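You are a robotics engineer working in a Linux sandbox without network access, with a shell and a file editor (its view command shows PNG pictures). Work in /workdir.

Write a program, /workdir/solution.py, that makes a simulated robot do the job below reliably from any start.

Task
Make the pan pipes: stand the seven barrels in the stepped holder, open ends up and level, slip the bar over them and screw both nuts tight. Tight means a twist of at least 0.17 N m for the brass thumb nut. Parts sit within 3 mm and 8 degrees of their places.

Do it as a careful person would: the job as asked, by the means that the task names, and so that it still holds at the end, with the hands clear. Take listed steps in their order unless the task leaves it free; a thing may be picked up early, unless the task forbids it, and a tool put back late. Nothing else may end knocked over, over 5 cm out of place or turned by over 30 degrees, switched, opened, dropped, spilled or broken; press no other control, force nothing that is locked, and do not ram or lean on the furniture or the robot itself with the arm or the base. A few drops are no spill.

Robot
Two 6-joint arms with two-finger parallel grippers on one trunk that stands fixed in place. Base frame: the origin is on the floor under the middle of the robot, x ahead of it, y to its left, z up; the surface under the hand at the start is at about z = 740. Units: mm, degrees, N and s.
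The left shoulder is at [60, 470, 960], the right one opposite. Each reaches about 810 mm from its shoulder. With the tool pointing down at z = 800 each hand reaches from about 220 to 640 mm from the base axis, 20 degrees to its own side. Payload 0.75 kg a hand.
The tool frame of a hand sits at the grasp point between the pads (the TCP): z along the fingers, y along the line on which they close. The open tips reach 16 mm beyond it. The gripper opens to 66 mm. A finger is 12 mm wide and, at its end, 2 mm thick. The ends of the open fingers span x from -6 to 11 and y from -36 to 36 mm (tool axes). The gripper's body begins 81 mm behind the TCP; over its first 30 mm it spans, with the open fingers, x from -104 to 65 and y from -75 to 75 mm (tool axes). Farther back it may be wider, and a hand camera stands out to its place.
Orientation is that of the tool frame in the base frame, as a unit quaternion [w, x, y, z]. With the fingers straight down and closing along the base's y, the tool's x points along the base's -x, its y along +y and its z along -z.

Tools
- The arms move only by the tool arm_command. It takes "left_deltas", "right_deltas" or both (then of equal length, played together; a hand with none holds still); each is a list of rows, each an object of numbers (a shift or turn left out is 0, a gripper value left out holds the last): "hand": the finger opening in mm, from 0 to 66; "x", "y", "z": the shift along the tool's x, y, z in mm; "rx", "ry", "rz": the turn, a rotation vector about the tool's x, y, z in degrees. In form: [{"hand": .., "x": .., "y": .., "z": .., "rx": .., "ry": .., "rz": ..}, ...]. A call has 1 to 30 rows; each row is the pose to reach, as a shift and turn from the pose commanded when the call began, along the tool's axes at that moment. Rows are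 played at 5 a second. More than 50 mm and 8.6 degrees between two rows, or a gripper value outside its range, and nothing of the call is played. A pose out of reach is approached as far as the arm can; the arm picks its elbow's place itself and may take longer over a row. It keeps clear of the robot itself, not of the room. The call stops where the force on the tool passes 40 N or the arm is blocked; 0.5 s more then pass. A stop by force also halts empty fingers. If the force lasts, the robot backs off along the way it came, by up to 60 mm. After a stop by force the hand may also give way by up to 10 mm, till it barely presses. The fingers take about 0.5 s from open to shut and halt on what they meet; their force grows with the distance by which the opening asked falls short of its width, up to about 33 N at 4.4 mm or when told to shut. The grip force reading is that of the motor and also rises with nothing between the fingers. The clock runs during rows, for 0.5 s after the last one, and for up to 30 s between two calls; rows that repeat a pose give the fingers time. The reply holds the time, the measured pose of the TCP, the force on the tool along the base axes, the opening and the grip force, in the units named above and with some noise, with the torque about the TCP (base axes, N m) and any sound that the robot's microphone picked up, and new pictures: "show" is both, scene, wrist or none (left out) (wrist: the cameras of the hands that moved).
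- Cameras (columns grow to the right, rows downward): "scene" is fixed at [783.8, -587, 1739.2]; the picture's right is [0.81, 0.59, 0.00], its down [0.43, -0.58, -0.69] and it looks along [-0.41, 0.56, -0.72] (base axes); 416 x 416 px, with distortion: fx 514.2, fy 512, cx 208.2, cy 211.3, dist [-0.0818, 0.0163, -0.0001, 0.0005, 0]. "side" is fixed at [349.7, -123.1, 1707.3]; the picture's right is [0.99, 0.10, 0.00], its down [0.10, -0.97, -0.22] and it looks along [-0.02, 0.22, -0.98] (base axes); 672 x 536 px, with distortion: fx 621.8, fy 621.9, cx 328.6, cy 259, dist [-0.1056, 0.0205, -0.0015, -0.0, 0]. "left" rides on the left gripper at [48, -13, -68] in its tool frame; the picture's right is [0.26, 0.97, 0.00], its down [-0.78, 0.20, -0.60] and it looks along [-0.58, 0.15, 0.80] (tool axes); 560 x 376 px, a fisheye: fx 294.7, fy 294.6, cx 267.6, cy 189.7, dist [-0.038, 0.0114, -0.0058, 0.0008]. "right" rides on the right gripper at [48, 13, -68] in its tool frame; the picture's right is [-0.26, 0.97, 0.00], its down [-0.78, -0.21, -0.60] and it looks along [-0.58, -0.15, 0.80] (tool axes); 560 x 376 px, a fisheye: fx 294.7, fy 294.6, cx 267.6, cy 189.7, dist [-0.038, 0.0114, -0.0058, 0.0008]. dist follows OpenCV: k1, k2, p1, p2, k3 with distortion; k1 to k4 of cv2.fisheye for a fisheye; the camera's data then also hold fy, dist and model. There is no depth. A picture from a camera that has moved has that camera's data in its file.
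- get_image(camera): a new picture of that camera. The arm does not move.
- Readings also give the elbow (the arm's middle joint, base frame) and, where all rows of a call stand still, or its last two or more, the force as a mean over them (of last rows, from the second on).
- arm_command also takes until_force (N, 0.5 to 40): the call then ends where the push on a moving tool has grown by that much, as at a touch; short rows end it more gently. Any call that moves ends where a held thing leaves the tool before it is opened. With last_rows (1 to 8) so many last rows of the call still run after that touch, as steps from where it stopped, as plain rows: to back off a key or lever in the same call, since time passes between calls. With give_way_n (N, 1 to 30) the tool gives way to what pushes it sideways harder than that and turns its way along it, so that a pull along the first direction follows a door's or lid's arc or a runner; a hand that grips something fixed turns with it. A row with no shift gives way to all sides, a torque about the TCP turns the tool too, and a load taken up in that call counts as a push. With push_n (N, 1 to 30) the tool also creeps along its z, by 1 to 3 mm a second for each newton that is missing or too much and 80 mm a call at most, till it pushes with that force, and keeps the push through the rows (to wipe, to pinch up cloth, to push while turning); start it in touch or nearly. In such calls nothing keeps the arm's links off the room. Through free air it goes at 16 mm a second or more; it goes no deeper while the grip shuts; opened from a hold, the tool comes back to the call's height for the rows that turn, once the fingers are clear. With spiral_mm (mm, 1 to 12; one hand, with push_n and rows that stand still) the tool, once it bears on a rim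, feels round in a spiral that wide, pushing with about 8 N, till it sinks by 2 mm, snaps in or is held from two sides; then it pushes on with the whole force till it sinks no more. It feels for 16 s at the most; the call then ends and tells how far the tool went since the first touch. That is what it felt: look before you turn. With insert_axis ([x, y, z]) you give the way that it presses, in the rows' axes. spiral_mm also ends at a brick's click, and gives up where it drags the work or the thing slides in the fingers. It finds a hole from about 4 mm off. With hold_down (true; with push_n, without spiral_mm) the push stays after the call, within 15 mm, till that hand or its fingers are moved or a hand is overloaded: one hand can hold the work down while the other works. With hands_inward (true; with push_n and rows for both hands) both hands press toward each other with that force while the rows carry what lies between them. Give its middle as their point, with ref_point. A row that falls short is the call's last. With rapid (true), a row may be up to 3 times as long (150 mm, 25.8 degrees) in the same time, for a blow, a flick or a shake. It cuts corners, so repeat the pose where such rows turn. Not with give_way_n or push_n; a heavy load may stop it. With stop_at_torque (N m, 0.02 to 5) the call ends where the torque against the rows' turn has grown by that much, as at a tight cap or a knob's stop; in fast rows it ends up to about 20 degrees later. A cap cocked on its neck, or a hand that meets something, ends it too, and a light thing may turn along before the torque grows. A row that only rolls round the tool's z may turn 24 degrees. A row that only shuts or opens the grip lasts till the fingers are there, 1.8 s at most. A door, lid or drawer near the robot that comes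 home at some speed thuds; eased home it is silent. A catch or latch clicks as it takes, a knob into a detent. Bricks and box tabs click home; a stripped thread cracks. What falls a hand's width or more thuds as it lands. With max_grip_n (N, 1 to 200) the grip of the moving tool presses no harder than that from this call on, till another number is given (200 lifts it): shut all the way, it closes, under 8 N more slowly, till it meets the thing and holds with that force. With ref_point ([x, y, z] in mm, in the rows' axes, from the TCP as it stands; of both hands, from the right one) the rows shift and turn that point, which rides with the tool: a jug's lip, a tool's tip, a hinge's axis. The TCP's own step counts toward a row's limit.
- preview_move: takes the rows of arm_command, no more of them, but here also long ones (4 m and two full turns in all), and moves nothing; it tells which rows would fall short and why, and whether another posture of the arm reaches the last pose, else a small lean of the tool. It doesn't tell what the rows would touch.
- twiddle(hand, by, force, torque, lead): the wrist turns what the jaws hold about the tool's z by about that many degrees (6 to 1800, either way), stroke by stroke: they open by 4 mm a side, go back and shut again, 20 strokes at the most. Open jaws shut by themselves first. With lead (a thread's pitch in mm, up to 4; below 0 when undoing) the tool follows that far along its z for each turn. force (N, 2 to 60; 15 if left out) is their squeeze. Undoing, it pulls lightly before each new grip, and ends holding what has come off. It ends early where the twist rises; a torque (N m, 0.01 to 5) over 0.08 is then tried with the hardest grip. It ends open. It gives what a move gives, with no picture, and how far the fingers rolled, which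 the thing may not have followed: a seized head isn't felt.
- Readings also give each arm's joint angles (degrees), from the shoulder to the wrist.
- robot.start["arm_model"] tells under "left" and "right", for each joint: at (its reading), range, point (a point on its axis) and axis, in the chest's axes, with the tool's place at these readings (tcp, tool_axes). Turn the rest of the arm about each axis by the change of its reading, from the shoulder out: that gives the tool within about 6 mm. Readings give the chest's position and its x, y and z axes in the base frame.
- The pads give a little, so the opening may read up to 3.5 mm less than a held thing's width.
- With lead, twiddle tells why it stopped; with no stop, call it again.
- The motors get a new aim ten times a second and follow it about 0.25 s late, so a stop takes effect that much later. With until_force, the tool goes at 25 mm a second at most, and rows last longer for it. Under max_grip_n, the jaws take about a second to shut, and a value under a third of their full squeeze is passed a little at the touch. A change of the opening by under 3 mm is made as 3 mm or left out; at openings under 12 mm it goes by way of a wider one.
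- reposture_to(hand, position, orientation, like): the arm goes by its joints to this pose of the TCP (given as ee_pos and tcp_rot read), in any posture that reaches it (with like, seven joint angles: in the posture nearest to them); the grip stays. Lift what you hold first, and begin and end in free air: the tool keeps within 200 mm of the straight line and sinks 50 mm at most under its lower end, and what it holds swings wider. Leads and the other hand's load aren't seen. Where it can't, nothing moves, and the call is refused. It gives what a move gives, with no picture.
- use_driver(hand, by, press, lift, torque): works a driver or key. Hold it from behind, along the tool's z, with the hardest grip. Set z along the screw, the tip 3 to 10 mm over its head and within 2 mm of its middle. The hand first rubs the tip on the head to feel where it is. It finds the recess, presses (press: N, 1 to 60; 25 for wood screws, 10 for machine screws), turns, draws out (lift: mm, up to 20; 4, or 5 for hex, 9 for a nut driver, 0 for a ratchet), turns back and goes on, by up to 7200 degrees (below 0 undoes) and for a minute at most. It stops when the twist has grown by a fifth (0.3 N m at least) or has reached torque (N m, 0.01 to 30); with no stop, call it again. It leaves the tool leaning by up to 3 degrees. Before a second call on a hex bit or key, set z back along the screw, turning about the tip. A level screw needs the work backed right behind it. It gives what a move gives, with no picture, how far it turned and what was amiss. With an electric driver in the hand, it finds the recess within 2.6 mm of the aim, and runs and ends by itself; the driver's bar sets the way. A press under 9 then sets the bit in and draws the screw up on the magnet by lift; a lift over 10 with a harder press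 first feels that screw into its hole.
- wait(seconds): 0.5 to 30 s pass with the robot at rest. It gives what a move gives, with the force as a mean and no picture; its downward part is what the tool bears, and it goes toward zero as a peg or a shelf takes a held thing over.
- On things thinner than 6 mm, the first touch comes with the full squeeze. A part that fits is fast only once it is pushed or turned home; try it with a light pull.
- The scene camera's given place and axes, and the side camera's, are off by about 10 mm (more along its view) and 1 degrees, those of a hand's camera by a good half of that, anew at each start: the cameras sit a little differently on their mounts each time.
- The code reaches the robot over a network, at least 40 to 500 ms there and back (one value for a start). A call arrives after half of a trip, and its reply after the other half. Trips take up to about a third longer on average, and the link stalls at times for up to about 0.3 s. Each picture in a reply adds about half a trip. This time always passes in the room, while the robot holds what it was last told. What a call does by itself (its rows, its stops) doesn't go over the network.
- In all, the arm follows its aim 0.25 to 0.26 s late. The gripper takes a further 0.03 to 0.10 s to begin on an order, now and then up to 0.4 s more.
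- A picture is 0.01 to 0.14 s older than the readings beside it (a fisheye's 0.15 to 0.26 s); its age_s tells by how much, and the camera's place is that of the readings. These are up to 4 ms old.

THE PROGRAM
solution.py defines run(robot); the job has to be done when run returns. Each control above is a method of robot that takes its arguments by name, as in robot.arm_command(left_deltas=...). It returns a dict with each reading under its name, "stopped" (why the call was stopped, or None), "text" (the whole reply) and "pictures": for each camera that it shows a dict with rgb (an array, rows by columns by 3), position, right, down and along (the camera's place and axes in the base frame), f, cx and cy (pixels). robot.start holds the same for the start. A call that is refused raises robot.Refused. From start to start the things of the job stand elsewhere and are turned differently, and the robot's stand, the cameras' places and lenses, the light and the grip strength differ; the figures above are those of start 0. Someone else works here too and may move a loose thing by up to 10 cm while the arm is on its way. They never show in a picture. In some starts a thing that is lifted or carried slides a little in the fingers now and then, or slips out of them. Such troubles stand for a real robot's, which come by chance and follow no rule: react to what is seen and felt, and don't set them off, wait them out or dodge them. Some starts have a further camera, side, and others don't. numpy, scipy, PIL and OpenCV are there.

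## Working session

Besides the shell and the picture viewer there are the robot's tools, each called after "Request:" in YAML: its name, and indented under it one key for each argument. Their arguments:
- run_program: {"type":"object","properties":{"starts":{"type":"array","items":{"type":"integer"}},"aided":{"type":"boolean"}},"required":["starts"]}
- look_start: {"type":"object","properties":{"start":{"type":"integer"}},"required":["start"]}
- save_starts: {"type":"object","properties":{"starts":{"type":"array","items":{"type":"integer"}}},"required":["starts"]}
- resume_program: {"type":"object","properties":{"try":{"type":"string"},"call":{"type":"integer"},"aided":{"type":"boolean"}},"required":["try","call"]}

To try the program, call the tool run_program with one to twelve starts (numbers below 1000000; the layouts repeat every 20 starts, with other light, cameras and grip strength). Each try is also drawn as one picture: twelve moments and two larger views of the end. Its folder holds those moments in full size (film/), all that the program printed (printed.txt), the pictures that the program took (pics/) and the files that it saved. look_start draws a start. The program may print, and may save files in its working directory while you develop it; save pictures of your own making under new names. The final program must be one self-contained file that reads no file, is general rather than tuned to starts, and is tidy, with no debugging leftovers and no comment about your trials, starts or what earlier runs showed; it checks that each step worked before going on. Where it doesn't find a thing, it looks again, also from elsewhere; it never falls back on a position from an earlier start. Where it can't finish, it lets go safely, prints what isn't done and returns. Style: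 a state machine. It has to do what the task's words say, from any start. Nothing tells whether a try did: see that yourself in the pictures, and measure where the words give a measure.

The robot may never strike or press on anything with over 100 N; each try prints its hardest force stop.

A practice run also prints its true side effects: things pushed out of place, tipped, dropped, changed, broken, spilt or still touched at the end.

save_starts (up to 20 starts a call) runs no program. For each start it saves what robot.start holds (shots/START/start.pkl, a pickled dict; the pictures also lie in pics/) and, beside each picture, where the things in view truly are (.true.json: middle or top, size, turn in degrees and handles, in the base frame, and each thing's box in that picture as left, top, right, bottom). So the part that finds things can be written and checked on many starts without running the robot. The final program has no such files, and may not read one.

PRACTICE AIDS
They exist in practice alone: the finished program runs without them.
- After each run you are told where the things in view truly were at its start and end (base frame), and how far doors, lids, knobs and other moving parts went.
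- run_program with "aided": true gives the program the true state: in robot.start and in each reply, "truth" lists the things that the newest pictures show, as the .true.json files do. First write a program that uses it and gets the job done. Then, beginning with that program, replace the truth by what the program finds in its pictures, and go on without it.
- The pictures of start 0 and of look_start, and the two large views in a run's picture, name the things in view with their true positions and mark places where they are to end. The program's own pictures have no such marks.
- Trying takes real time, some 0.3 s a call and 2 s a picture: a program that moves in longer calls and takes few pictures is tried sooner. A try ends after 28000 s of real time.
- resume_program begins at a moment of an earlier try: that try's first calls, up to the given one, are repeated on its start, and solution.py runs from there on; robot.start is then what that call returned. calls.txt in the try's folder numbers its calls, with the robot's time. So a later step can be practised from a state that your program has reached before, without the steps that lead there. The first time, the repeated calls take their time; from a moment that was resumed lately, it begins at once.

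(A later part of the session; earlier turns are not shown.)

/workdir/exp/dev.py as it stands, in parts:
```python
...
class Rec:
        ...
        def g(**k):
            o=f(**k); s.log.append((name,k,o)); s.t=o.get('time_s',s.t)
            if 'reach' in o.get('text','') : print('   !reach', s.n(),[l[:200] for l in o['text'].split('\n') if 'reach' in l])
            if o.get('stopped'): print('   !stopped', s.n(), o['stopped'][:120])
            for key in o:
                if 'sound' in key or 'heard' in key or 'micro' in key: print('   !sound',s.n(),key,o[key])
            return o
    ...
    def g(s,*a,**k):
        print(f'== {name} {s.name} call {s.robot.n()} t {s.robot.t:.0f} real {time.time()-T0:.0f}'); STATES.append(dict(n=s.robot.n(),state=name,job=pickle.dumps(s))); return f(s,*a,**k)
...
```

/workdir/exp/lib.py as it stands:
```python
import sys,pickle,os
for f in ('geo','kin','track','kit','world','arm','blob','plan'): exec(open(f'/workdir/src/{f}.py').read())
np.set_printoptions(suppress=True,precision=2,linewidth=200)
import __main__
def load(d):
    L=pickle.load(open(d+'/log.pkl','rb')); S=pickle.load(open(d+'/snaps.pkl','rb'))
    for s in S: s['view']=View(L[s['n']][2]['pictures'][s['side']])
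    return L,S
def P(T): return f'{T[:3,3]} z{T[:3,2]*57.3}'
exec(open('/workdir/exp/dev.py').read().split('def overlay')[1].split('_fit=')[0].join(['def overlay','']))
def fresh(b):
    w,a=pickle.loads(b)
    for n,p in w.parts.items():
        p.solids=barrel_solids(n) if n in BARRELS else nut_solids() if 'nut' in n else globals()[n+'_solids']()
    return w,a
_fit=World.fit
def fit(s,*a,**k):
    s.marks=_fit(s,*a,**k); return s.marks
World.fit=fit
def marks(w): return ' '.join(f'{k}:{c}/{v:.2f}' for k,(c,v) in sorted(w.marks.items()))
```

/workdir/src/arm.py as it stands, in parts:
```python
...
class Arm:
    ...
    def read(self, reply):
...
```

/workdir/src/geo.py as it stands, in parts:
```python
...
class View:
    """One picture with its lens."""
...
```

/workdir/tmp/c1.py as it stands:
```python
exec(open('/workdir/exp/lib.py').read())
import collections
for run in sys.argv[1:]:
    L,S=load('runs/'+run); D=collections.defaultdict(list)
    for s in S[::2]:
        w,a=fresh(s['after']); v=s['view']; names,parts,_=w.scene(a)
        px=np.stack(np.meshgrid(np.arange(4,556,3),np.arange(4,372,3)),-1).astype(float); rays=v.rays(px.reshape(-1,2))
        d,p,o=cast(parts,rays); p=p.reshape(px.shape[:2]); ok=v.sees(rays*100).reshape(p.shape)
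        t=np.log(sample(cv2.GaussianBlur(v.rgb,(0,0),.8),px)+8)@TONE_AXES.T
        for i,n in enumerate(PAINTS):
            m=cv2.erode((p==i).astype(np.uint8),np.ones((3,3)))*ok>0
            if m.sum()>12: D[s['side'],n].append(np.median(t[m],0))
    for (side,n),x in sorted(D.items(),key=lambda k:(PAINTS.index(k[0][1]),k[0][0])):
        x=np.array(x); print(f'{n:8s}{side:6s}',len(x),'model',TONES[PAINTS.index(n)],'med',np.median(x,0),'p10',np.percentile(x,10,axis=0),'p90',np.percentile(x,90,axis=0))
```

```bash
cd /workdir; sed -n 1,130p runs/019_start3/printed.txt | cut -c1-230
```

```text
== survey None call 0 t 0 real 0
  look 0 l th-1 az-0 d [0. 0. 0.] [0. 0. 0.] fingers:118/1.00  
  look 1 r th-1 az0 d [0. 0. 0.] [0. 0. 0.] fingers:118/1.00  
  look 4 r th-1 az65 d [ 14.  -29.7   1.5] [4.3 2.8 3.3] board:344/0.94 fingers:105/0.94 holder:115/0.94 orange:41/0.63  
  look 5 r th15 az165 d [ 0.6 -1.4  0.3] [0.1 0.  0. ] board:323/0.73 fingers:110/0.75 holder:155/0.90 yellow:53/0.64  
  look 7 r th15 az-45 d [-0.7 -0.2 -0.3] [ 0.1 -0.1  0.2] board:223/0.95 fingers:114/0.98 holder:200/0.96  
  look 10 l th1 az-57 d [-7.   0.7  0.8] [-0.3 -1.7  0.2] board:372/0.91 fingers:114/0.87 holder:163/0.83  
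  look 12 l th15 az90 d [-1.1 -1.8 -0.3] [ 0.1 -0.4  0.2] bar:80/0.62 board:277/0.95 fingers:89/0.88 holder:130/0.98  
  look 14 l th15 az-165 d [ 0.2  0.9 -0.2] [ 0.1 -0.  -0.3] board:374/0.76 fingers:108/0.65 green:6/0.00 holder:216/0.89 purple:37/0.65  
== pick red call 14 t 71 real 45
  look 17 l th-0 az16 d [ 0.6 -0.2  1.4] [-0.1 -0.1  0.2] board:276/0.94 fingers:116/0.97 holder:50/0.94 purple:41/0.63 red:84/0.88  | est-true [-0.3 -0.2 -0.1] tilt 0/0
      recheck gain 0.000 match 0.86 d [0. 0. 0.] 0.0deg [ 59.8 159.7  10.9] z[-0.   0.1 57.3]
== carry red call 22 t 92 real 57
  look 26 l th-0 az-136 d [-0.3 -0.1 -1.6] [ 0.1  0.1 -0. ] board:206/0.88 fingers:71/0.83 holder:199/0.96 red:66/0.92  | est-true [-0.2  0.1 -1.5] tilt 1/1
      recheck gain 0.017 match 0.88 d [-0.7 -0.7 -0. ] 1.0deg hand [ 0.1  0.  91.9] -0.9
== insert red call 26 t 106 real 69
  look 27 l th1 az-135 d [0.2 0.1 0.5] [-0. -0. -0.] blue:43/0.70 board:194/0.81 fingers:73/0.74 holder:178/0.92 red:51/0.90  | est-true [ 0.1  0.1 -0.6] tilt 0/1
      recheck gain 0.050 match 0.87 d [0. 0. 1.] 0.5deg hand [ 0.1  0.  92. ] -0.8
      ease 28 gap [-0.3  0.1 33.8] tilt 0.2 F [0.9, -1.9, 1.7]
      ease 29 gap [ 0.5 -0.2 28.9] tilt 0.3 F [-0.2, -0.6, 1.9]
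      ease 30 gap [ 1.3  0.4 21.5] tilt 0.4 F [0.4, -0.9, 1.6]
      ease 31 gap [ 1.1  0.4 12. ] tilt 0.1 F [0.1, -0.4, 2.6]
      ease 32 gap [1.5 0.1 2.6] tilt 0.2 F [0.0, -0.5, 1.6]
  look 32 l th1 az-135 d [-0.2 -0.1 -0.4] [-0.1 -0.   0.1] board:212/0.86 fingers:72/0.83 holder:181/0.82 red:27/0.78  | est-true [ 0.2  0.  -0.5] tilt 0/1
      recheck gain 0.041 match 0.82 d [-0.  0.  0.] 2.1deg hand [ 0.1 -0.  91.7] -0.9
  look 34 l th1 az-135 d [ 0.3  0.5 -0.2] [ 0.1  0.  -0. ] blue:43/0.70 board:264/0.86 fingers:111/0.82 holder:184/0.92 red:45/0.78  | est-true [ 0.6  0.2 -0.4] tilt 0/0
      recheck gain 0.098 match 0.59 d [0.  0.  2.5] 0.0deg [45.3 50.8 18.6] z[ 0.3  0.4 57.3]
== pick orange call 34 t 125 real 88
  look 39 r th29 az165 d [ 0.8 -0.7  0.6] [ 0.1 -0.1 -0. ] board:261/0.92 fingers:119/0.40 holder:57/0.75 orange:80/0.90 REFUTED {'fingers'} | est-true [ 0.7 -0.8 -0.2] tilt 0/0
      recheck gain 0.020 match 0.74 d [-0.5  0.   0. ] 4.6deg [   0.9 -190.8   10.8] z[-0.3  0.  57.3]
== carry orange call 44 t 154 real 105
  look 47 r th30 az75 d [-1.5  0.3  0. ] [0.1 0.1 0.1] board:191/0.97 fingers:83/0.89 holder:41/0.98 orange:88/0.69  | est-true [-1.3 -2.1  2.3] tilt 1/1
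      recheck gain 0.108 match 0.72 d [-0.7 -2.5 -1.5] 1.7deg hand [ 1.5 -0.1 82. ] -31.0
  look 47 r th30 az75 d [ 0.1 -0.  -0. ] [0. 0. 0.] board:196/0.96 fingers:88/0.89 holder:42/0.95 orange:102/0.89  | est-true [-0.7 -0.9  0.1] tilt 2/1
== insert orange call 47 t 164 real 116
  look 48 r th28 az75 d [-0.  -0.1 -0.3] [-0.  0. -0.] blue:35/0.69 board:206/0.96 fingers:80/0.85 holder:69/0.91 orange:107/0.92  | est-true [-0.6 -0.6  0.3] tilt 0/2
      recheck gain 0.013 match 0.79 d [-0.1 -0.2  0.4] 0.6deg hand [ 2.2 -0.2 84. ] -27.7
      ease 49 gap [ 1.   0.9 33.8] tilt 0.4 F [-6.6, -8.9, -0.7]
      ease 50 gap [ 2.2  2.5 31.4] tilt 0.6 F [-0.9, -0.2, 0.5]
      ease 51 gap [ 3.9  5.1 27.6] tilt 1.3 F [2.8, 4.5, 7.7]
orange: it caught on the rim
== recover orange call 51 t 174 real 126
== carry orange call 51 t 174 real 126
  look 54 r th28 az75 d [-0.1 -0.1  0.1] [ 0.  0. -0.] board:201/0.98 fingers:89/0.87 holder:39/0.95 orange:109/0.92  | est-true [-0.4 -1.   0.5] tilt 0/3
      recheck gain 0.001 match 0.79 d [ 0.1  0.2 -0.4] 0.0deg hand [ 2.2 -0.2 84.1] -28.6
== insert orange call 54 t 180 real 133
  look 55 r th28 az75 d [-0.   0.3  0.9] [ 0.1 -0.   0. ] board:195/0.99 fingers:84/0.86 holder:57/0.93 orange:109/0.90  | est-true [-0.2 -0.5  1.2] tilt 1/2
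      recheck gain 0.001 match 0.79 d [ 0.1  0.2 -0.4] 0.0deg hand [ 2.2 -0.2 84.1] -28.8
      ease 56 gap [ 0.4 -1.7 31.3] tilt 0.8 F [-1.7, -4.4, 1.1]
      ease 57 gap [-1.1 -1.2 27.3] tilt 1.1 F [-5.8, -8.3, 0.5]
      ease 58 gap [ 0.2  2.2 18.9] tilt 0.6 F [-0.7, -2.2, 0.8]
  look 58 r th28 az75 d [ 0.  -0.4 -0.9] [-0.1  0.   0. ] board:199/0.97 fingers:82/0.85 holder:84/0.95 orange:89/0.94  | est-true [ 0.  -0.5  1. ] tilt 1/4
      recheck gain 0.007 match 0.74 d [ 0. -0.  0.] 2.3deg hand [ 2.2 -0.2 84.1] -29.2
  look 60 r th28 az74 d [-0.1 -0.3 -1.7] [-0.1  0.1 -0.1] board:208/1.00 fingers:113/0.94 holder:39/0.97 orange:62/0.85 red:23/0.57  | est-true [ 0.5 -0.7 -0.6] tilt 0/0
      recheck gain 0.055 match 0.79 d [0.  0.  1.5] 0.0deg [45.6 33.4 30.4] z[-0.1 -0.1 57.3]
== pick yellow call 60 t 195 real 152
  look 62 r th-30 az-30 d [2.1 0.5 0.6] [ 0.1 -0.   0.1] bar:9/0.67 board:272/0.93 fingers:115/0.92 holder:78/0.76 yellow:74/0.50  | est-true [-0.2 -0.   0.4] tilt 0/0
      recheck gain 0.041 match -0.74 d [0. 0. 0.] 5.2deg [  60.1 -160.    10.7] z[-0.4  0.  57.3]
== carry yellow call 67 t 213 real 166
  look 70 r th-31 az-90 d [ 0.6 -0.1  0.2] [ 0.  -0.2 -0.1] bar:68/0.65 blue:32/0.69 board:231/0.90 fingers:104/0.76 holder:147/0.87 orange:33/0.61 yellow:32/0.88  | est-true [0.5 0.2 0.7] tilt 2/1
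      recheck gain 0.061 match -0.69 d [0. 0. 0.] 2.6deg hand [-2.3 -0.  69.5] 28.5
== insert yellow call 70 t 222 real 174
  look 71 r th-29 az-90 d [-0.8  0.5 -0.3] [0.1 0.1 0.1] bar:74/0.66 blue:38/0.68 board:195/0.91 fingers:101/0.70 holder:135/0.84 orange:66/0.68 yellow:33/0.70  | est-true [ 0.3  1.  -0. ] tilt 1/1
      recheck gain 0.119 match -0.60 d [ 0.  -0.2  0.4] 3.3deg hand [-2.3 -0.  69.4] 28.1
      ease 72 gap [ 1.   1.6 37.2] tilt 0.6 F [-3.2, -3.8, 0.5]
      ease 73 gap [ 2.8  0.5 29.8] tilt 0.7 F [-0.4, -0.2, 2.5]
      ease 74 gap [ 4.6  3.3 27. ] tilt 1.5 F [1.6, 2.3, 7.3]
yellow: it caught on the rim
== recover yellow call 74 t 234 real 185
== carry yellow call 74 t 234 real 185
  look 77 r th-28 az-90 d [ 0.1 -0.1 -0.2] [-0.  0.  0.] bar:79/0.65 blue:35/0.69 board:228/0.89 fingers:98/0.69 holder:136/0.88 orange:49/0.57 yellow:41/0.71  | est-true [-0.2  1.6 -0.4] tilt 0/2
      recheck gain 0.033 match -0.55 d [-0.  -0.9 -0.5] 2.0deg hand [-2.   0.  69.5] 27.3
== insert yellow call 77 t 239 real 191
  look 78 r th-27 az-90 d [-0.2  0.1  0.3] [ 0. -0.  0.] bar:80/0.62 board:203/0.90 fingers:103/0.75 holder:148/0.92 orange:47/0.64 yellow:46/0.61  | est-true [ 0.3  2.1 -0.6] tilt 0/3
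      recheck gain 0.048 match -0.51 d [ 0.  -0.4 -1.3] 2.6deg hand [-1.9  0.  69.6] 27.1
      ease 79 gap [ 2.4  2.9 38.4] tilt 0.8 F [0.3, 1.3, 2.4]
      ease 80 gap [ 0.9  1.7 26.7] tilt 0.9 F [4.1, 6.0, 3.6]
      ease 81 gap [ 0.3  3.  22.3] tilt 1.2 F [1.4, 4.2, 2.3]
yellow: it caught on the rim
== recover yellow call 81 t 250 real 203
== carry yellow call 81 t 250 real 203
  look 84 r th-27 az-90 d [0.5 0.  0.2] [-0.   0.1 -0.1] bar:80/0.64 board:223/0.90 fingers:97/0.78 holder:129/0.88 orange:46/0.46 yellow:42/0.62 REFUTED {'orange'} | est-true [0.3 0.7 0. ] tilt 0/1
      recheck gain 0.058 match -0.59 d [ 0.  -0.7 -3.1] 2.6deg hand [-2.2 -0.  69.2] 26.8
== insert yellow call 84 t 256 real 211
  look 85 r th-27 az-90 d [-0.4  0.1 -0.4] [ 0.  -0.   0.1] bar:80/0.60 board:195/0.91 fingers:101/0.75 holder:141/0.90 orange:46/0.54 yellow:44/0.77  | est-true [ 0.3  0.9 -0.3] tilt 0/1
      recheck gain 0.051 match -0.54 d [-0.  -0.2  0.4] 2.0deg hand [-2.4 -0.  69.2] 26.9
      ease 86 gap [ 2.1 -0.5 32. ] tilt 0.2 F [-2.6, -2.5, 1.5]
      ease 87 gap [ 2.4 -1.1 27.9] tilt 0.2 F [1.5, 2.6, 1.5]
      ease 88 gap [ 3.7  2.1 27.2] tilt 0.6 F [2.2, 1.9, 6.6]
yellow: it caught on the rim
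== recover yellow call 88 t 267 real 222
== carry yellow call 88 t 267 real 222
  look 91 r th-27 az-89 d [-0. -0.  0.] [-0.  -0.1 -0. ] bar:80/0.59 board:233/0.89 fingers:100/0.77 holder:148/0.91 orange:43/0.35 yellow:42/0.71 REFUTED {'orange'} | est-true [0.5 0.6 0.3] tilt 0/1
      recheck gain 0.038 match -0.55 d [0. 0. 0.] 2.0deg hand [-2.6 -0.1 69.2] 27.4
== insert yellow call 91 t 272 real 227
  look 92 r th-27 az-90 d [ 0.2 -0.2  0.1] [ 0. -0.  0.] bar:80/0.65 board:214/0.91 fingers:99/0.77 holder:257/0.97 yellow:46/0.76  | est-true [-0.3  0.   0.6] tilt 0/1
      recheck gain 0.002 match -0.47 d [0. 0. 0.] 0.7deg hand [-2.6 -0.1 69.2] 27.6
      ease 93 gap [-1.9  0.  35.4] tilt 0.5 F [-1.1, -3.0, 1.5]
      ease 94 gap [-1.6  0.4 28.8] tilt 0.5 F [-1.2, -0.9, 1.7]
      ease 95 gap [-0.5  2.  21.4] tilt 0.4 F [1.8, 0.0, 3.0]
      ease 96 gap [-0.1  1.8 13. ] tilt 0.3 F [0.7, 0.9, 2.3]
      ease 97 gap [-0.4  1.7  4.5] tilt 0.3 F [0.8, 0.7, 2.4]
  look 97 r th-27 az-91 d [-0.3 -0.3  0.1] [ 0.1 -0.1  0. ] board:190/0.94 fingers:97/0.70 holder:183/0.91 yellow:38/0.74  | est-true [ 0.2  0.3 -0.4] tilt 0/1
      recheck gain 0.000 match -0.62 d [0. 0. 0.] 0.0deg hand [-2.5 -0.1 69.4] 27.4
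  look 99 r th-27 az-91 d [-0.7 -0.6 -1.7] [-0.2  0.2  0.1] bar:72/0.64 board:228/0.90 fingers:113/0.59 holder:226/0.84 orange:51/0.33 yellow:63/0.84 REFUTED {'orange'} | est-true [ 0.1 -0.6 -0.9] tilt 0/0
      recheck gain 0.104 match -0.08 d [ 0.   0.  -2.5] 0.0deg [45.1 17.2 41.4] z[ 0.1  0.2 57.3]
== pick green call 99 t 293 real 249
  look 103 l th1 az60 d [ 0.8 -0.3  0.2] [ 0.  -0.1 -0.1] board:197/0.99 fingers:115/0.96 green:73/0.93  | est-true [-0.2 -0.8  0.2] tilt 1/0
      recheck gain 0.083 match 0.79 d [0.5 1.  0. ] 0.0deg [ 59.9 219.6  10.9] z[-0.2 -0.6 57.3]
== carry green call 108 t 319 real 265
  look 111 l th0 az90 d [-0.5 -0.2 -0.5] [-0.1  0.1  0.1] bar:164/0.60 board:267/0.94 fingers:73/0.79 green:95/0.86 holder:377/0.97  | est-true [-0.   0.3 -1.3] tilt 1/0
      recheck gain 0.016 match 0.79 d [-0.   0.5  0. ] 0.0deg hand [ 0.8 -0.  65.9] 0.7
== insert green call 111 t 329 real 273
  look 112 l th-1 az89 d [-0.1  0.3 -0.1] [ 0.  0. -0.] bar:165/0.59 board:270/0.92 fingers:74/0.84 green:84/0.83 holder:283/0.96  | est-true [ 0.1  0.2 -1. ] tilt 1/1
      recheck gain 0.014 match 0.76 d [-0.   0.   0.5] 0.0deg hand [ 0.8 -0.1 65.9] 0.6
      ease 113 gap [ 2.8 -2.4 35.6] tilt 1.0 F [0.5, -1.3, 1.5]
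      ease 114 gap [-0.6  1.3 24.1] tilt 0.4 F [2.1, -3.7, 1.1]
      ease 115 gap [-0.4  0.7 17.5] tilt 0.9 F [1.5, -0.5, 1.7]
green: it caught on the rim
== recover green call 115 t 340 real 283
== carry green call 115 t 340 real 283
  look 118 l th-1 az90 d [-0.3 -0.1  0.1] [ 0.  -0.  -0.1] bar:161/0.60 board:267/0.91 fingers:74/0.84 green:86/0.90 holder:267/0.96  | est-true [-0.1 -0.  -1. ] tilt 0/1
      recheck gain 0.020 match 0.78 d [ 0.   0.5 -0. ] 0.0deg hand [ 0.8 -0.1 65.9] 0.5
== insert green call 118 t 346 real 289
  look 119 l th-0 az90 d [ 0.1 -0.   0. ] [-0.  0.  0.] bar:168/0.62 board:264/0.92 fingers:72/0.88 green:87/0.83 holder:263/0.92 orange:3/0.33 red:3/0.67  | est-true [-0.4 -0.3 -0.9] tilt 0/0
      recheck gain 0.023 match 0.78 d [ 0.   0.5 -0. ] 0.0deg hand [ 0.8 -0.1 66. ] 0.5
      ease 120 gap [-0.4  2.  31.8] tilt 0.4 F [-1.6, 2.2, 0.7]
      ease 121 gap [-1.1  2.5 26.3] tilt 0.8 F [-4.8, 7.3, -0.1]
      ease 122 gap [ 1.3 -0.8 24.4] tilt 0.2 F [1.6, -2.2, 6.8]
green: it caught on the rim
```

```bash
cd /workdir; python3 - <<'E'
s=open('exp/lib.py').read()
s=s.replace("    for s in S: s['view']=View(L[s['n']][2]['pictures'][s['side']])","""    off=0
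    if os.path.exists(d+'/base.txt'): off=int(open(d+'/base.txt').read())
    for s in S:
        n=s['n']-off
        while s['side'] not in L[n][2]['pictures']: n-=1
        s['view']=View(L[n][2]['pictures'][s['side']])""")
open('exp/lib.py','w').write(s)
E
python3 tmp/c1.py 019_start3
```

```text
table   left   35 model [0.   0.16 9.03] med [-0.01  0.13  9.08] p10 [-0.02  0.12  8.89] p90 [-0.01  0.14  9.18]
table   right  14 model [0.   0.16 9.03] med [-0.01  0.13  8.85] p10 [-0.01  0.13  8.75] p90 [-0.01  0.14  9.07]
board   left   34 model [-0.19 -0.19  8.24] med [-0.17 -0.14  8.73] p10 [-0.17 -0.14  8.62] p90 [-0.17 -0.14  8.87]
board   right  14 model [-0.19 -0.19  8.24] med [-0.17 -0.14  8.52] p10 [-0.17 -0.14  8.45] p90 [-0.17 -0.14  8.61]
ply     left   30 model [0.01 0.22 8.67] med [-0.01  0.14  8.81] p10 [-0.01  0.13  8.26] p90 [0.02 0.24 9.01]
ply     right  14 model [0.01 0.22 8.67] med [0.   0.18 8.49] p10 [-0.    0.14  7.95] p90 [0.01 0.19 9.01]
block   left   34 model [0.1  0.31 8.17] med [0.07 0.3  8.1 ] p10 [0.03 0.19 7.5 ] p90 [0.1  0.34 8.88]
block   right  14 model [0.1  0.31 8.17] med [0.08 0.32 7.73] p10 [0.07 0.31 7.49] p90 [0.1  0.33 8.18]
bar     left   30 model [0.12 0.27 8.28] med [0.05 0.16 8.72] p10 [0.04 0.15 8.24] p90 [0.1  0.29 9.05]
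bar     right  10 model [0.12 0.27 8.28] med [0.06 0.19 8.69] p10 [0.05 0.17 8.56] p90 [0.07 0.21 8.76]
hole    left   28 model [0.06 0.31 6.33] med [0.   0.2  5.73] p10 [-0.4  -0.41  5.36] p90 [0.45 0.66 6.15]
hole    right  10 model [0.06 0.31 6.33] med [0.17 0.82 6.66] p10 [ 0.06 -0.05  6.07] p90 [0.35 1.1  6.83]
steel   left   35 model [-0.02 -0.04  8.82] med [-0.07  0.02  7.16] p10 [-0.07  0.    7.06] p90 [-0.06  0.03  7.44]
steel   right  14 model [-0.02 -0.04  8.82] med [-0.07 -0.01  7.13] p10 [-0.08 -0.01  6.96] p90 [-0.06  0.02  7.41]
label   left   27 model [-0.03 -0.01  9.33] med [-0.07 -0.03  9.35] p10 [-0.07 -0.04  9.2 ] p90 [-0.02 -0.01  9.63]
label   right  9 model [-0.03 -0.01  9.33] med [-0.06 -0.03  9.21] p10 [-0.07 -0.04  9.12] p90 [-0.06 -0.03  9.31]
finger  left   35 model [-0.05 -0.    6.84] med [-0.06  0.05  7.05] p10 [-0.08  0.02  6.9 ] p90 [-0.05  0.06  7.14]
finger  right  14 model [-0.05 -0.    6.84] med [-0.06  0.02  7.  ] p10 [-0.06  0.01  6.7 ] p90 [-0.03  0.1   7.16]
brass   left   2 model [0.07 0.81 8.11] med [-0.01  0.29  9.34] p10 [-0.01  0.28  9.33] p90 [-0.01  0.29  9.34]
pink    left   1 model [ 0.27 -0.02  8.61] med [0.27 0.05 8.49] p10 [0.27 0.05 8.49] p90 [0.27 0.05 8.49]
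pink    right  3 model [ 0.27 -0.02  8.61] med [0.25 0.01 8.47] p10 [0.25 0.01 7.71] p90 [0.27 0.02 8.5 ]
purple  left   18 model [ 0.21 -0.4   8.13] med [ 0.21 -0.39  7.69] p10 [ 0.14 -0.42  7.49] p90 [ 0.23 -0.31  8.08]
purple  right  5 model [ 0.21 -0.4   8.13] med [ 0.23 -0.45  7.96] p10 [ 0.15 -0.45  7.78] p90 [ 0.23 -0.28  7.98]
blue    left   17 model [-0.24 -0.57  7.96] med [-0.21 -0.4   7.57] p10 [-0.39 -0.69  7.31] p90 [-0.13 -0.33  7.77]
blue    right  9 model [-0.24 -0.57  7.96] med [-0.39 -0.69  7.57] p10 [-0.4  -0.71  7.45] p90 [-0.38 -0.68  7.59]
green   left   22 model [-0.57  0.08  7.79] med [-0.35  0.2   7.81] p10 [-0.52  0.11  6.94] p90 [-0.17  0.26  7.91]
green   right  2 model [-0.57  0.08  7.79] med [-0.46  0.14  7.72] p10 [-0.61  0.11  7.65] p90 [-0.3   0.18  7.79]
yellow  left   8 model [0.05 0.93 8.16] med [0.08 0.74 7.81] p10 [0.04 0.54 7.21] p90 [0.11 1.13 8.33]
yellow  right  1 model [0.05 0.93 8.16] med [0.05 1.04 8.1 ] p10 [0.05 1.04 8.1 ] p90 [0.05 1.04 8.1 ]
orange  left   6 model [0.3  0.89 7.93] med [0.35 0.99 6.95] p10 [0.27 0.74 6.16] p90 [0.38 1.11 7.88]
orange  right  5 model [0.3  0.89 7.93] med [0.29 0.95 7.7 ] p10 [0.29 0.93 7.65] p90 [0.31 0.96 7.73]
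red     left   9 model [0.58 0.47 7.61] med [0.54 0.5  7.44] p10 [0.49 0.44 6.94] p90 [0.6  0.67 7.76]
red     right  3 model [0.58 0.47 7.61] med [0.6  0.45 7.05] p10 [0.43 0.42 7.02] p90 [0.62 0.46 7.5 ]
```

```bash
cd /workdir; sed -n 300,365p runs/019_start3/printed.txt | cut -c1-230
```

```text
      ease 252 gap [0.5 0.5 4.1] tilt 0.3 F [-0.5, 1.8, 1.9]
  look 252 r th-10 az-90 d [-0.1 -0.1 -0.2] [-0.  -0.  -0.1] board:260/0.92 fingers:93/0.69 green:27/0.48 holder:320/0.90 pink:33/0.58 REFUTED {'green'} | est-true [-0.6 -0.3 -1. ] tilt 0/1
      recheck gain 0.017 match 0.94 d [-0.   0.1 -0.5] 1.9deg hand [ 0.  0. 41.] 10.4
  look 254 r th-10 az-90 d [ 0.4 -0.1 -0.2] [-0.   0.1  0.1] bar:142/0.55 board:334/0.93 fingers:112/0.88 holder:308/0.92 pink:40/0.85  | est-true [ 0.3  1.  -0.3] tilt 0/0
      recheck gain 0.023 match 0.73 d [0.  0.  1.5] 0.0deg [ 45.2 -50.2  70.6] z[ 0.2  0.4 57.3]
== pick bar call 254 t 675 real 594
  look 259 l th-0 az90 d [-0.1 -0.5 -0.4] [-0.1 -0.   0. ] bar:229/0.79 board:296/0.88 fingers:116/0.76 holder:27/1.00  | est-true [-0.   0.  -0.2] tilt 0/0
      recheck gain 0.010 match 0.80 d [0. 0. 0.] 0.3deg [-50.  -20.   18.7] z[-0.1 -0.  57.3]
== carry bar call 264 t 705 real 614
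  look 266 l th0 az90 d [-0.3  0.3  0.3] [ 0.  -0.2  0. ] bar:228/0.73 blue:14/0.64 board:292/0.94 fingers:77/0.77 green:14/0.64 holder:158/0.92 purple:12/0.58  | est-true [-0.9  0.   0.5] tilt 0/0
      recheck gain 0.002 match 0.73 d [-0.  -0.5  0.5] 0.0deg hand [-0.1  0.7  1.5] -0.7
== insert bar call 266 t 710 real 620
  look 267 l th1 az90 d [ 0.6  0.3 -0.4] [0.  0.2 0.1] bar:221/0.68 board:285/0.92 fingers:76/0.79 holder:168/0.96  | est-true [0.7 0.1 0.8] tilt 1/1
      recheck gain 0.002 match 0.74 d [-0.   1.5  0. ] 0.3deg hand [-0.1  0.8  1.4] -0.7
      ease 268 gap [-1.4  1.8 32.1] tilt 0.9 F [-6.3, 7.0, 0.8]
      ease 269 gap [-0.3  1.1 28.3] tilt 1.0 F [-5.8, 7.5, -1.2]
      ease 270 gap [ 1.8 -1.4 22.9] tilt 0.5 F [-1.3, 1.7, 1.9]
      ease 271 gap [ 3.8 -1.4 19.3] tilt 0.4 F [0.6, -0.1, 11.5]
bar: it caught on the rim
== recover bar call 271 t 722 real 634
== carry bar call 271 t 722 real 634
  look 273 l th1 az90 d [-0.4 -0.5  0.4] [-0.  -0.2 -0.1] bar:229/0.72 board:293/0.91 fingers:78/0.76 green:13/0.69 holder:152/0.91 pink:12/0.58 purple:18/0.61  | est-true [ 0.2 -0.   0.8] tilt 0/1
      recheck gain 0.003 match 0.74 d [-0.  3.  0.] 0.9deg hand [-0.2  0.9  1.3] -0.8
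== insert bar call 273 t 726 real 638
  look 274 l th1 az90 d [ 0.3  0.  -0. ] [ 0.   0.1 -0.1] bar:220/0.69 board:291/0.90 fingers:77/0.77 green:15/0.60 holder:264/0.94  | est-true [ 0.4 -0.5  1.2] tilt 0/1
      recheck gain 0.003 match 0.73 d [-0.   1.5  0. ] 0.3deg hand [-0.2  1.   1.2] -0.8
      ease 275 gap [ 2.  -0.4 33.6] tilt 0.1 F [0.9, -1.0, 1.5]
      ease 276 gap [ 0.3  2.  25.7] tilt 0.4 F [3.0, -3.5, 1.3]
      ease 277 gap [ 0.9  0.6 21.2] tilt 0.2 F [0.2, -0.4, 1.3]
      ease 278 gap [-0.1  0.8 11.5] tilt 0.2 F [-0.3, 0.4, 1.6]
      ease 279 gap [0.  0.  2.5] tilt 0.2 F [-0.5, -0.6, 2.6]
  look 279 l th1 az90 d [-0.4 -0.1 -0.2] [ 0. -0.  0.] bar:108/0.71 board:298/0.91 fingers:78/0.74 holder:58/0.95 orange:20/0.65 yellow:27/0.67  | est-true [-0.4 -0.1  0.6] tilt 0/1
      recheck gain 0.004 match 0.50 d [ 0. -1. -0.] 0.6deg hand [-0.2  1.   1.2] -0.8
  look 281 l th1 az90 d [ 0.5  0.  -0.4] [ 0.1  0.1 -0. ] bar:101/0.79 board:360/0.92 fingers:114/0.73 green:36/0.69 holder:4/0.25 orange:25/0.64 red:24/0.54 yellow:31/0.68  | est-true [ 0.6 -1.3  1.2] tilt 1/0
      recheck gain 0.006 match 0.51 d [ 0.  0. -1.] 0.0deg [ 45.6  -0.3 103.2] z[ 0.7  0.5 57.3]
== search left nut call 281 t 747 real 663
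  look 283 l th-1 az105 d [0.5 0.  0.7] [-0.  -0.1 -0. ] board:249/0.89 fingers:120/0.69  
  look 284 l th-0 az90 d [-0.1 -0.3  0.2] [ 0.  0. -0.] board:263/0.94 fingers:120/0.74  
  look 286 l th15 az-90 d [-0.   0.4 -0.4] [ 0.1  0.1 -0. ] blue:4/0.00 board:470/0.82 fingers:117/0.93 green:5/0.40 holder:32/0.91 orange:4/0.25 pink:3/0.33 purple:4/0.00 red:6/0.67 yellow:2/0.50  
  look 287 l th31 az-165 d [ 0.3 -0.1 -0.1] [ 0.   0.1 -0. ] board:408/0.75 fingers:121/0.46 holder:53/0.79 orange:2/0.00 REFUTED {'fingers'} 
      resting 1.2s spot [-47.2 192.6  24.9] pose [-48.2 191.1  11. ] z[ 0.   0.  57.3] match 0.47
== pick left nut call 287 t 773 real 683
  look 291 l th-0 az-0 d [ 0.4 -0.5  0. ] [0.1 0.1 0.1] board:286/0.95 fingers:118/0.95 left nut:79/0.97  | est-true [-0.8 -0.4  1.4] tilt 0/0
      recheck gain 0.000 match 0.77 d [0. 0. 0.] 16.7deg [-48.7 190.7  12.4] z[-0.5 -0.1 57.3]
== carry left nut call 296 t 797 real 699
  look 299 l th1 az-165 d [ 0.  -0.3  0.1] [ 0.1 -0.  -0. ] bar:124/0.69 board:455/0.80 fingers:83/0.99 holder:83/0.67 left nut:77/0.91 orange:17/0.65  | est-true [0.9 0.3 1.2] tilt 1/1
      recheck gain 0.014 match 0.20 d [-0.   0.  -0.5] 4.2deg hand [-0.2  0.1  4.9] 0.0
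== insert left nut call 299 t 809 real 710
  look 300 l th0 az-165 d [ 0.  -0.1  0.1] [-0.1  0.  -0.1] board:434/0.80 fingers:82/0.87 holder:92/0.76 left nut:87/0.89 orange:6/0.17 yellow:2/0.50  | est-true [1.1 0.2 1.5] tilt 1/0
      recheck gain 0.023 match 0.16 d [ 1.   0.3 -0.5] 10.4deg hand [-0.2  0.1  4.9] 0.2
      ease 301 gap [-0.9  0.1 12. ] tilt 0.7 F [0.5, -0.5, 2.2]
      ease 302 gap [-0.9 -0.   7. ] tilt 0.9 F [-2.8, 2.5, 0.9]
      ease 303 gap [ 0.9 -0.4  0.9] tilt 0.7 F [1.0, -0.2, 9.5]
  look 303 l th0 az-165 d [-0.4  0.2  0. ] [-0.1 -0.1  0. ] bar:84/0.63 board:441/0.80 fingers:84/0.77 holder:89/0.78 left nut:89/0.99  | est-true [ 0.  -0.1  1. ] tilt 1/0
      recheck gain 0.019 match 0.22 d [ 0.5  0.1 -0. ] 0.0deg hand [-0.2  0.1  4.9] 0.4
  look 305 l th1 az-165 d [ 0.3  0.1 -0.5] [ 0.1  0.1 -0. ] bar:126/0.63 blue:3/0.00 board:481/0.78 fingers:111/0.95 green:19/0.42 holder:78/0.67 left nut:71/0.31 orange:8/0.62 REFUTED {'green', 'left nut'} | est-true [ 0.9 -0.2  
      recheck gain 0.086 match 0.08 d [ 0.   0.  -8.5] 0.0deg [ 45.8  87.8 116.1] z[ 0.4  0.1 57.3]
left nut: it is not where it should be
== recover left nut call 305 t 824 real 726
== search left nut call 306 t 826 real 727
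  look 307 l th0 az-165 d [ 0.1 -0.2  0.3] [-0.   0.1 -0. ] bar:127/0.62 board:512/0.78 fingers:109/0.71 holder:67/0.72 orange:15/0.67 pink:5/0.40 purple:4/0.00 red:26/0.62  
  look 308 l th-0 az-120 d [0.1 0.2 0.4] [-0.   0.1  0.1] blue:8/0.12 board:409/0.91 fingers:116/0.88 green:7/0.00 holder:43/0.67 purple:13/0.54 red:7/0.43  
  look 309 l th15 az-105 d [-0.5 -0.6 -0.4] [ 0.  -0.  -0.1] blue:11/0.45 board:366/0.94 fingers:121/0.98 green:10/0.50 holder:53/0.58 pink:9/0.67 purple:12/0.67 red:12/0.50  
  look 311 l th15 az30 d [ 0.4  0.2 -0.1] [-0.1  0.1  0.1] board:238/0.92 fingers:120/1.00 green:3/0.67 holder:34/1.00 yellow:14/0.64  
  look 312 l th15 az105 d [ 0.  -0.8 -0. ] [ 0.1  0.  -0.1] bar:65/0.60 board:408/0.96 fingers:115/0.70 holder:16/1.00 orange:14/0.07 red:39/0.64 REFUTED {'orange'} 
      resting 1.4s spot [ 47.4  89.5 124.3] pose [ 45.6  87.4 115.8] z[ 0.2  0.2 57.3] match 0.65
```

```bash
cd /workdir; ls runs/019_start3/pics | head -5; cat up.py; python3 - <<'E'
exec(open('/workdir/exp/lib.py').read())
L,S=load('runs/019_start3')
ims=[]
for n in (62,70,291,303,305,312):
    s=[s for s in S if s['n']==n][0]; ims.append(s['view'].rgb[...,::-1].astype(np.uint8))
im=np.vstack([np.hstack(ims[i:i+2]) for i in (0,2,4)]); cv2.imwrite('v/a.png',cv2.resize(im,None,fx=1.3,fy=1.3,interpolation=cv2.INTER_CUBIC))
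E
```

```text
000_left.json
000_left.png
000_right.json
000_right.png
000_scene.json
import sys, cv2, numpy as np
# usage: up.py out scale file[:x0,y0,x1,y1] ...
out=sys.argv[1]; s=float(sys.argv[2]); ims=[]
cols=None
for a in sys.argv[3:]:
    if a.startswith('c='): cols=int(a[2:]); continue
    f,*b=a.split(':'); im=cv2.imread(f)
    if b:
        x0,y0,x1,y1=map(int,b[0].split(',')); im=im[y0:y1,x0:x1]
    ims.append(cv2.resize(im,None,fx=s,fy=s,interpolation=cv2.INTER_CUBIC if s>=1 else cv2.INTER_AREA))
cols=cols or len(ims)
h=max(i.shape[0] for i in ims); w=max(i.shape[1] for i in ims)
if cols>=len(ims):
    o=np.hstack([np.pad(i,((0,h-i.shape[0]),(0,2),(0,0))) for i in ims])
else:
    rows=(len(ims)+cols-1)//cols
    o=np.zeros((rows*(h+2),cols*(w+2),3),np.uint8)
    for k,i in enumerate(ims):
        r,c=divmod(k,cols); o[r*(h+2):r*(h+2)+i.shape[0],c*(w+2):c*(w+2)+i.shape[1]]=i
cv2.imwrite(out,o)
```

View /workdir/v/a.png

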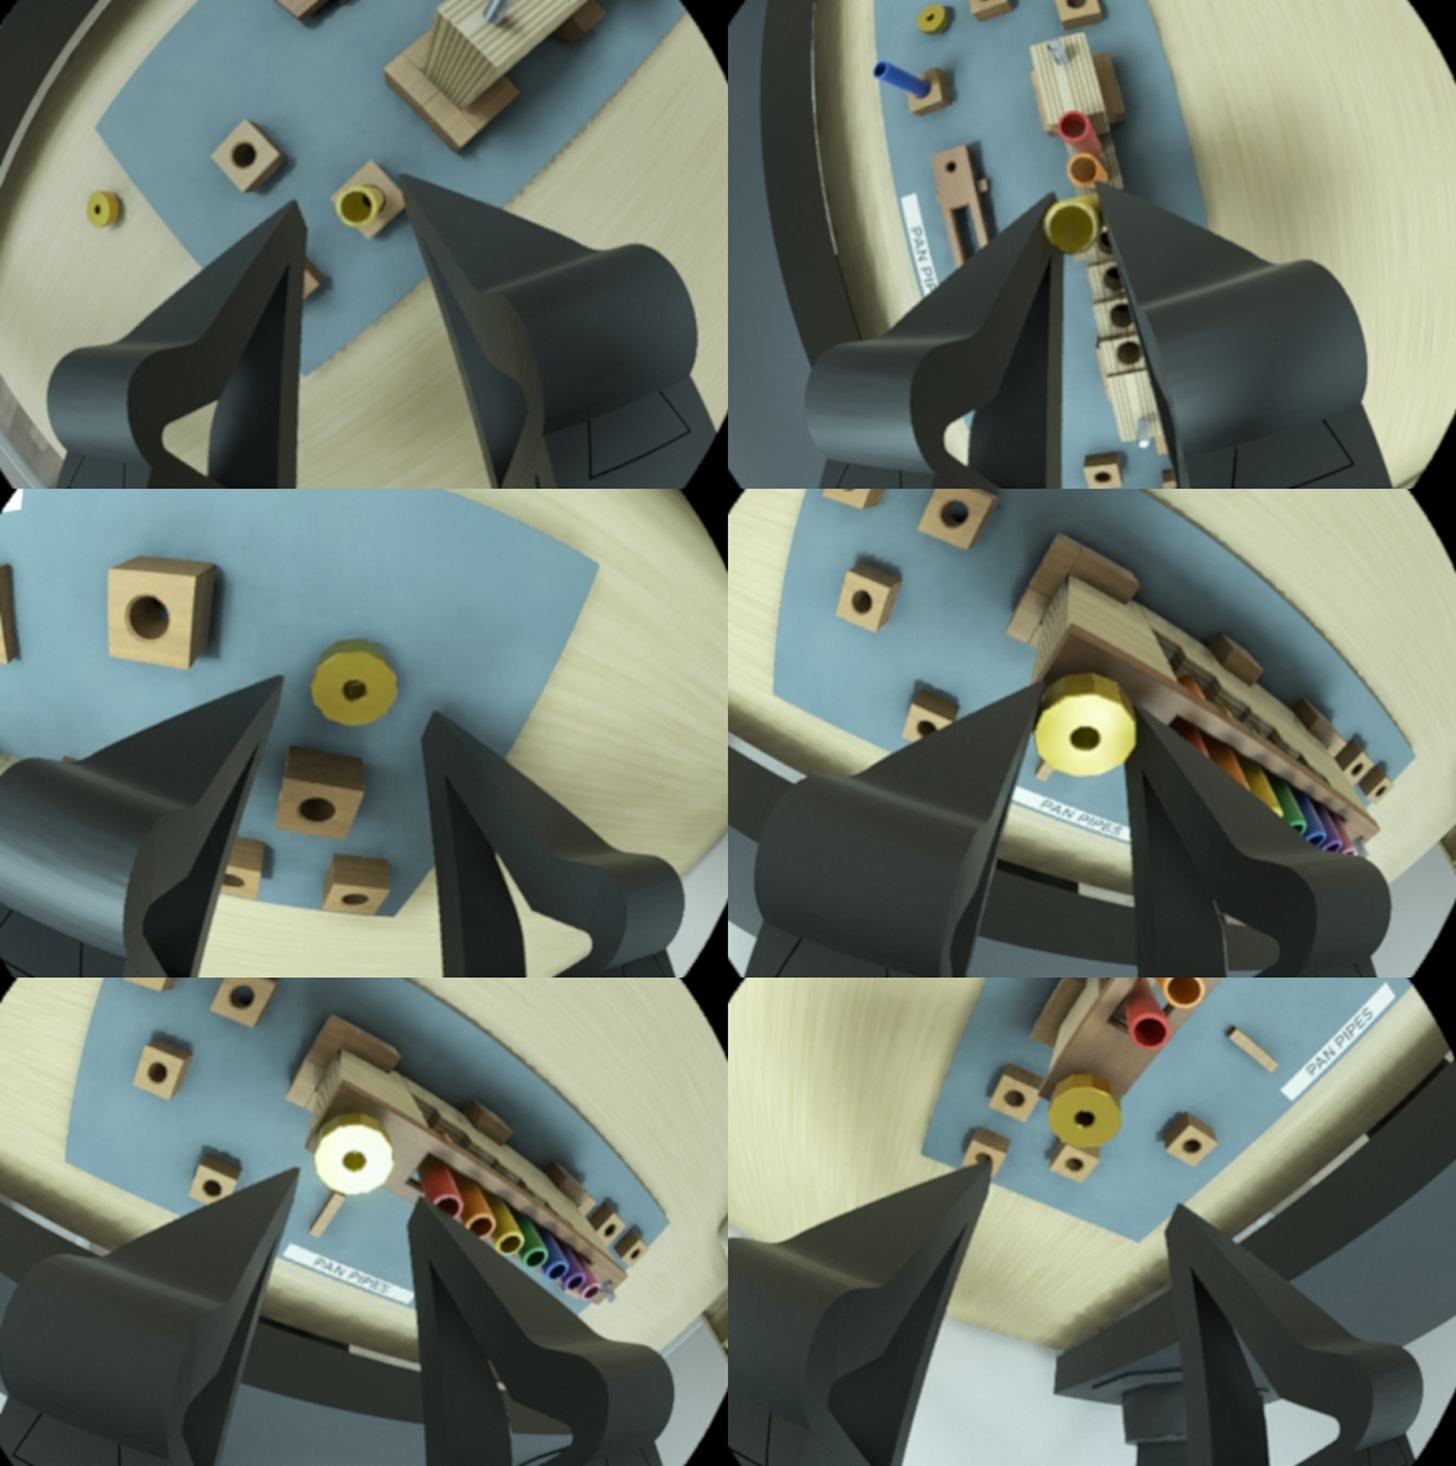

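```bash
cd /workdir; python3 - <<'E'
import glob,cv2,numpy as np,collections
R=collections.defaultdict(list)
for f in glob.glob('runs/*/pics/*_left.png')+glob.glob('runs/*/pics/*_right.png')+glob.glob('shots/*/pics/*_left.png')+glob.glob('shots/*/pics/*_right.png'):
    im=cv2.imread(f); g=(im[...,1:].min(2)>243); R[f.split('/')[1]+f[-9:-4]].append((int(g.sum()),f,int(np.percentile(im[...,1],99))))
for k,v in sorted(R.items()):
    v.sort(); 
    if v[-1][0]>20: print(k,len(v),[x[0] for x in v[-5:]],v[-1][1],v[-1][2])
print(sorted(max(x[2] for x in v) for v in R.values()))
E
```

```text
003_start6_left 17 [49, 92, 112, 274, 1228] runs/003_start6/pics/134_left.png 243
003_start7_left 17 [0, 0, 0, 0, 52] runs/003_start7/pics/142_left.png 173
005_start10right 31 [36, 36, 47, 90, 504] runs/005_start10/pics/110_right.png 239
005_start1_left 31 [34414, 38302, 40345, 45814, 47144] runs/005_start1/pics/216_left.png 255
005_start8right 27 [358, 479, 525, 542, 547] runs/005_start8/pics/009_right.png 224
006_start1_left 1 [2617] runs/006_start1/pics/000_left.png 245
007_start1_left 1 [2617] runs/007_start1/pics/000_left.png 245
008_start3_left 21 [89, 98, 164, 176, 625] runs/008_start3/pics/010_left.png 245
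009_start3_left 1 [164] runs/009_start3/pics/000_left.png 242
010_start3_left 1 [164] runs/010_start3/pics/000_left.png 242
014_start5_left 6 [0, 0, 0, 0, 787] runs/014_start5/pics/064_left.png 222
017_start5_left 15 [0, 0, 0, 104, 1476] runs/017_start5/pics/139_left.png 245
019_start3_left 66 [1621, 1804, 1892, 2464, 4416] runs/019_start3/pics/262_left.png 255
019_start3right 29 [0, 1, 9, 12, 23] runs/019_start3/pics/007_right.png 222
020_start3_left 1 [164] runs/020_start3/pics/000_left.png 242
021_start3_left 1 [164] runs/021_start3/pics/000_left.png 242
022_start3_left 1 [164] runs/022_start3/pics/000_left.png 242
023_start3_left 1 [164] runs/023_start3/pics/000_left.png 242
024_start3_left 1 [164] runs/024_start3/pics/000_left.png 242
15right 1 [277] shots/15/pics/000_right.png 233
16right 1 [86] shots/16/pics/000_right.png 229
19_left 1 [273] shots/19/pics/000_left.png 230
1_left 1 [2617] shots/1/pics/000_left.png 245
3_left 1 [164] shots/3/pics/000_left.png 242
[167, 177, 184, 184, 185, 188, 188, 188, 188, 189, 189, 189, 192, 194, 194, 194, 194, 194, 194, 197, 198, 198, 200, 201, 201, 201, 201, 202, 206, 207, 207, 207, 207, 207, 207, 207, 207, 207, 207, 208, 209, 210, 210, 210, 211, 213, 213, 214, 214, 214, 215, 215, 216, 217, 217, 218, 218, 219, 219, 222, 222, 222, 222, 222, 222, 222, 222, 222, 222, 222, 223, 224, 225, 226, 227, 229, 229, 230, 230, 230, 230, 233, 234, 235, 239, 241, 242, 242, 242, 242, 242, 242, 242, 242, 243, 245, 245, 245, 245, 245, 255, 255]
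```

```bash
cd /workdir; python3 up.py v/a.png 1 runs/005_start1/pics/216_left.png runs/003_start6/pics/134_left.png runs/017_start5/pics/139_left.png runs/019_start3/pics/262_left.png runs/005_start8/pics/009_right.png runs/005_start10/pics/110_right.png c=3
```

```text
(no output)
```

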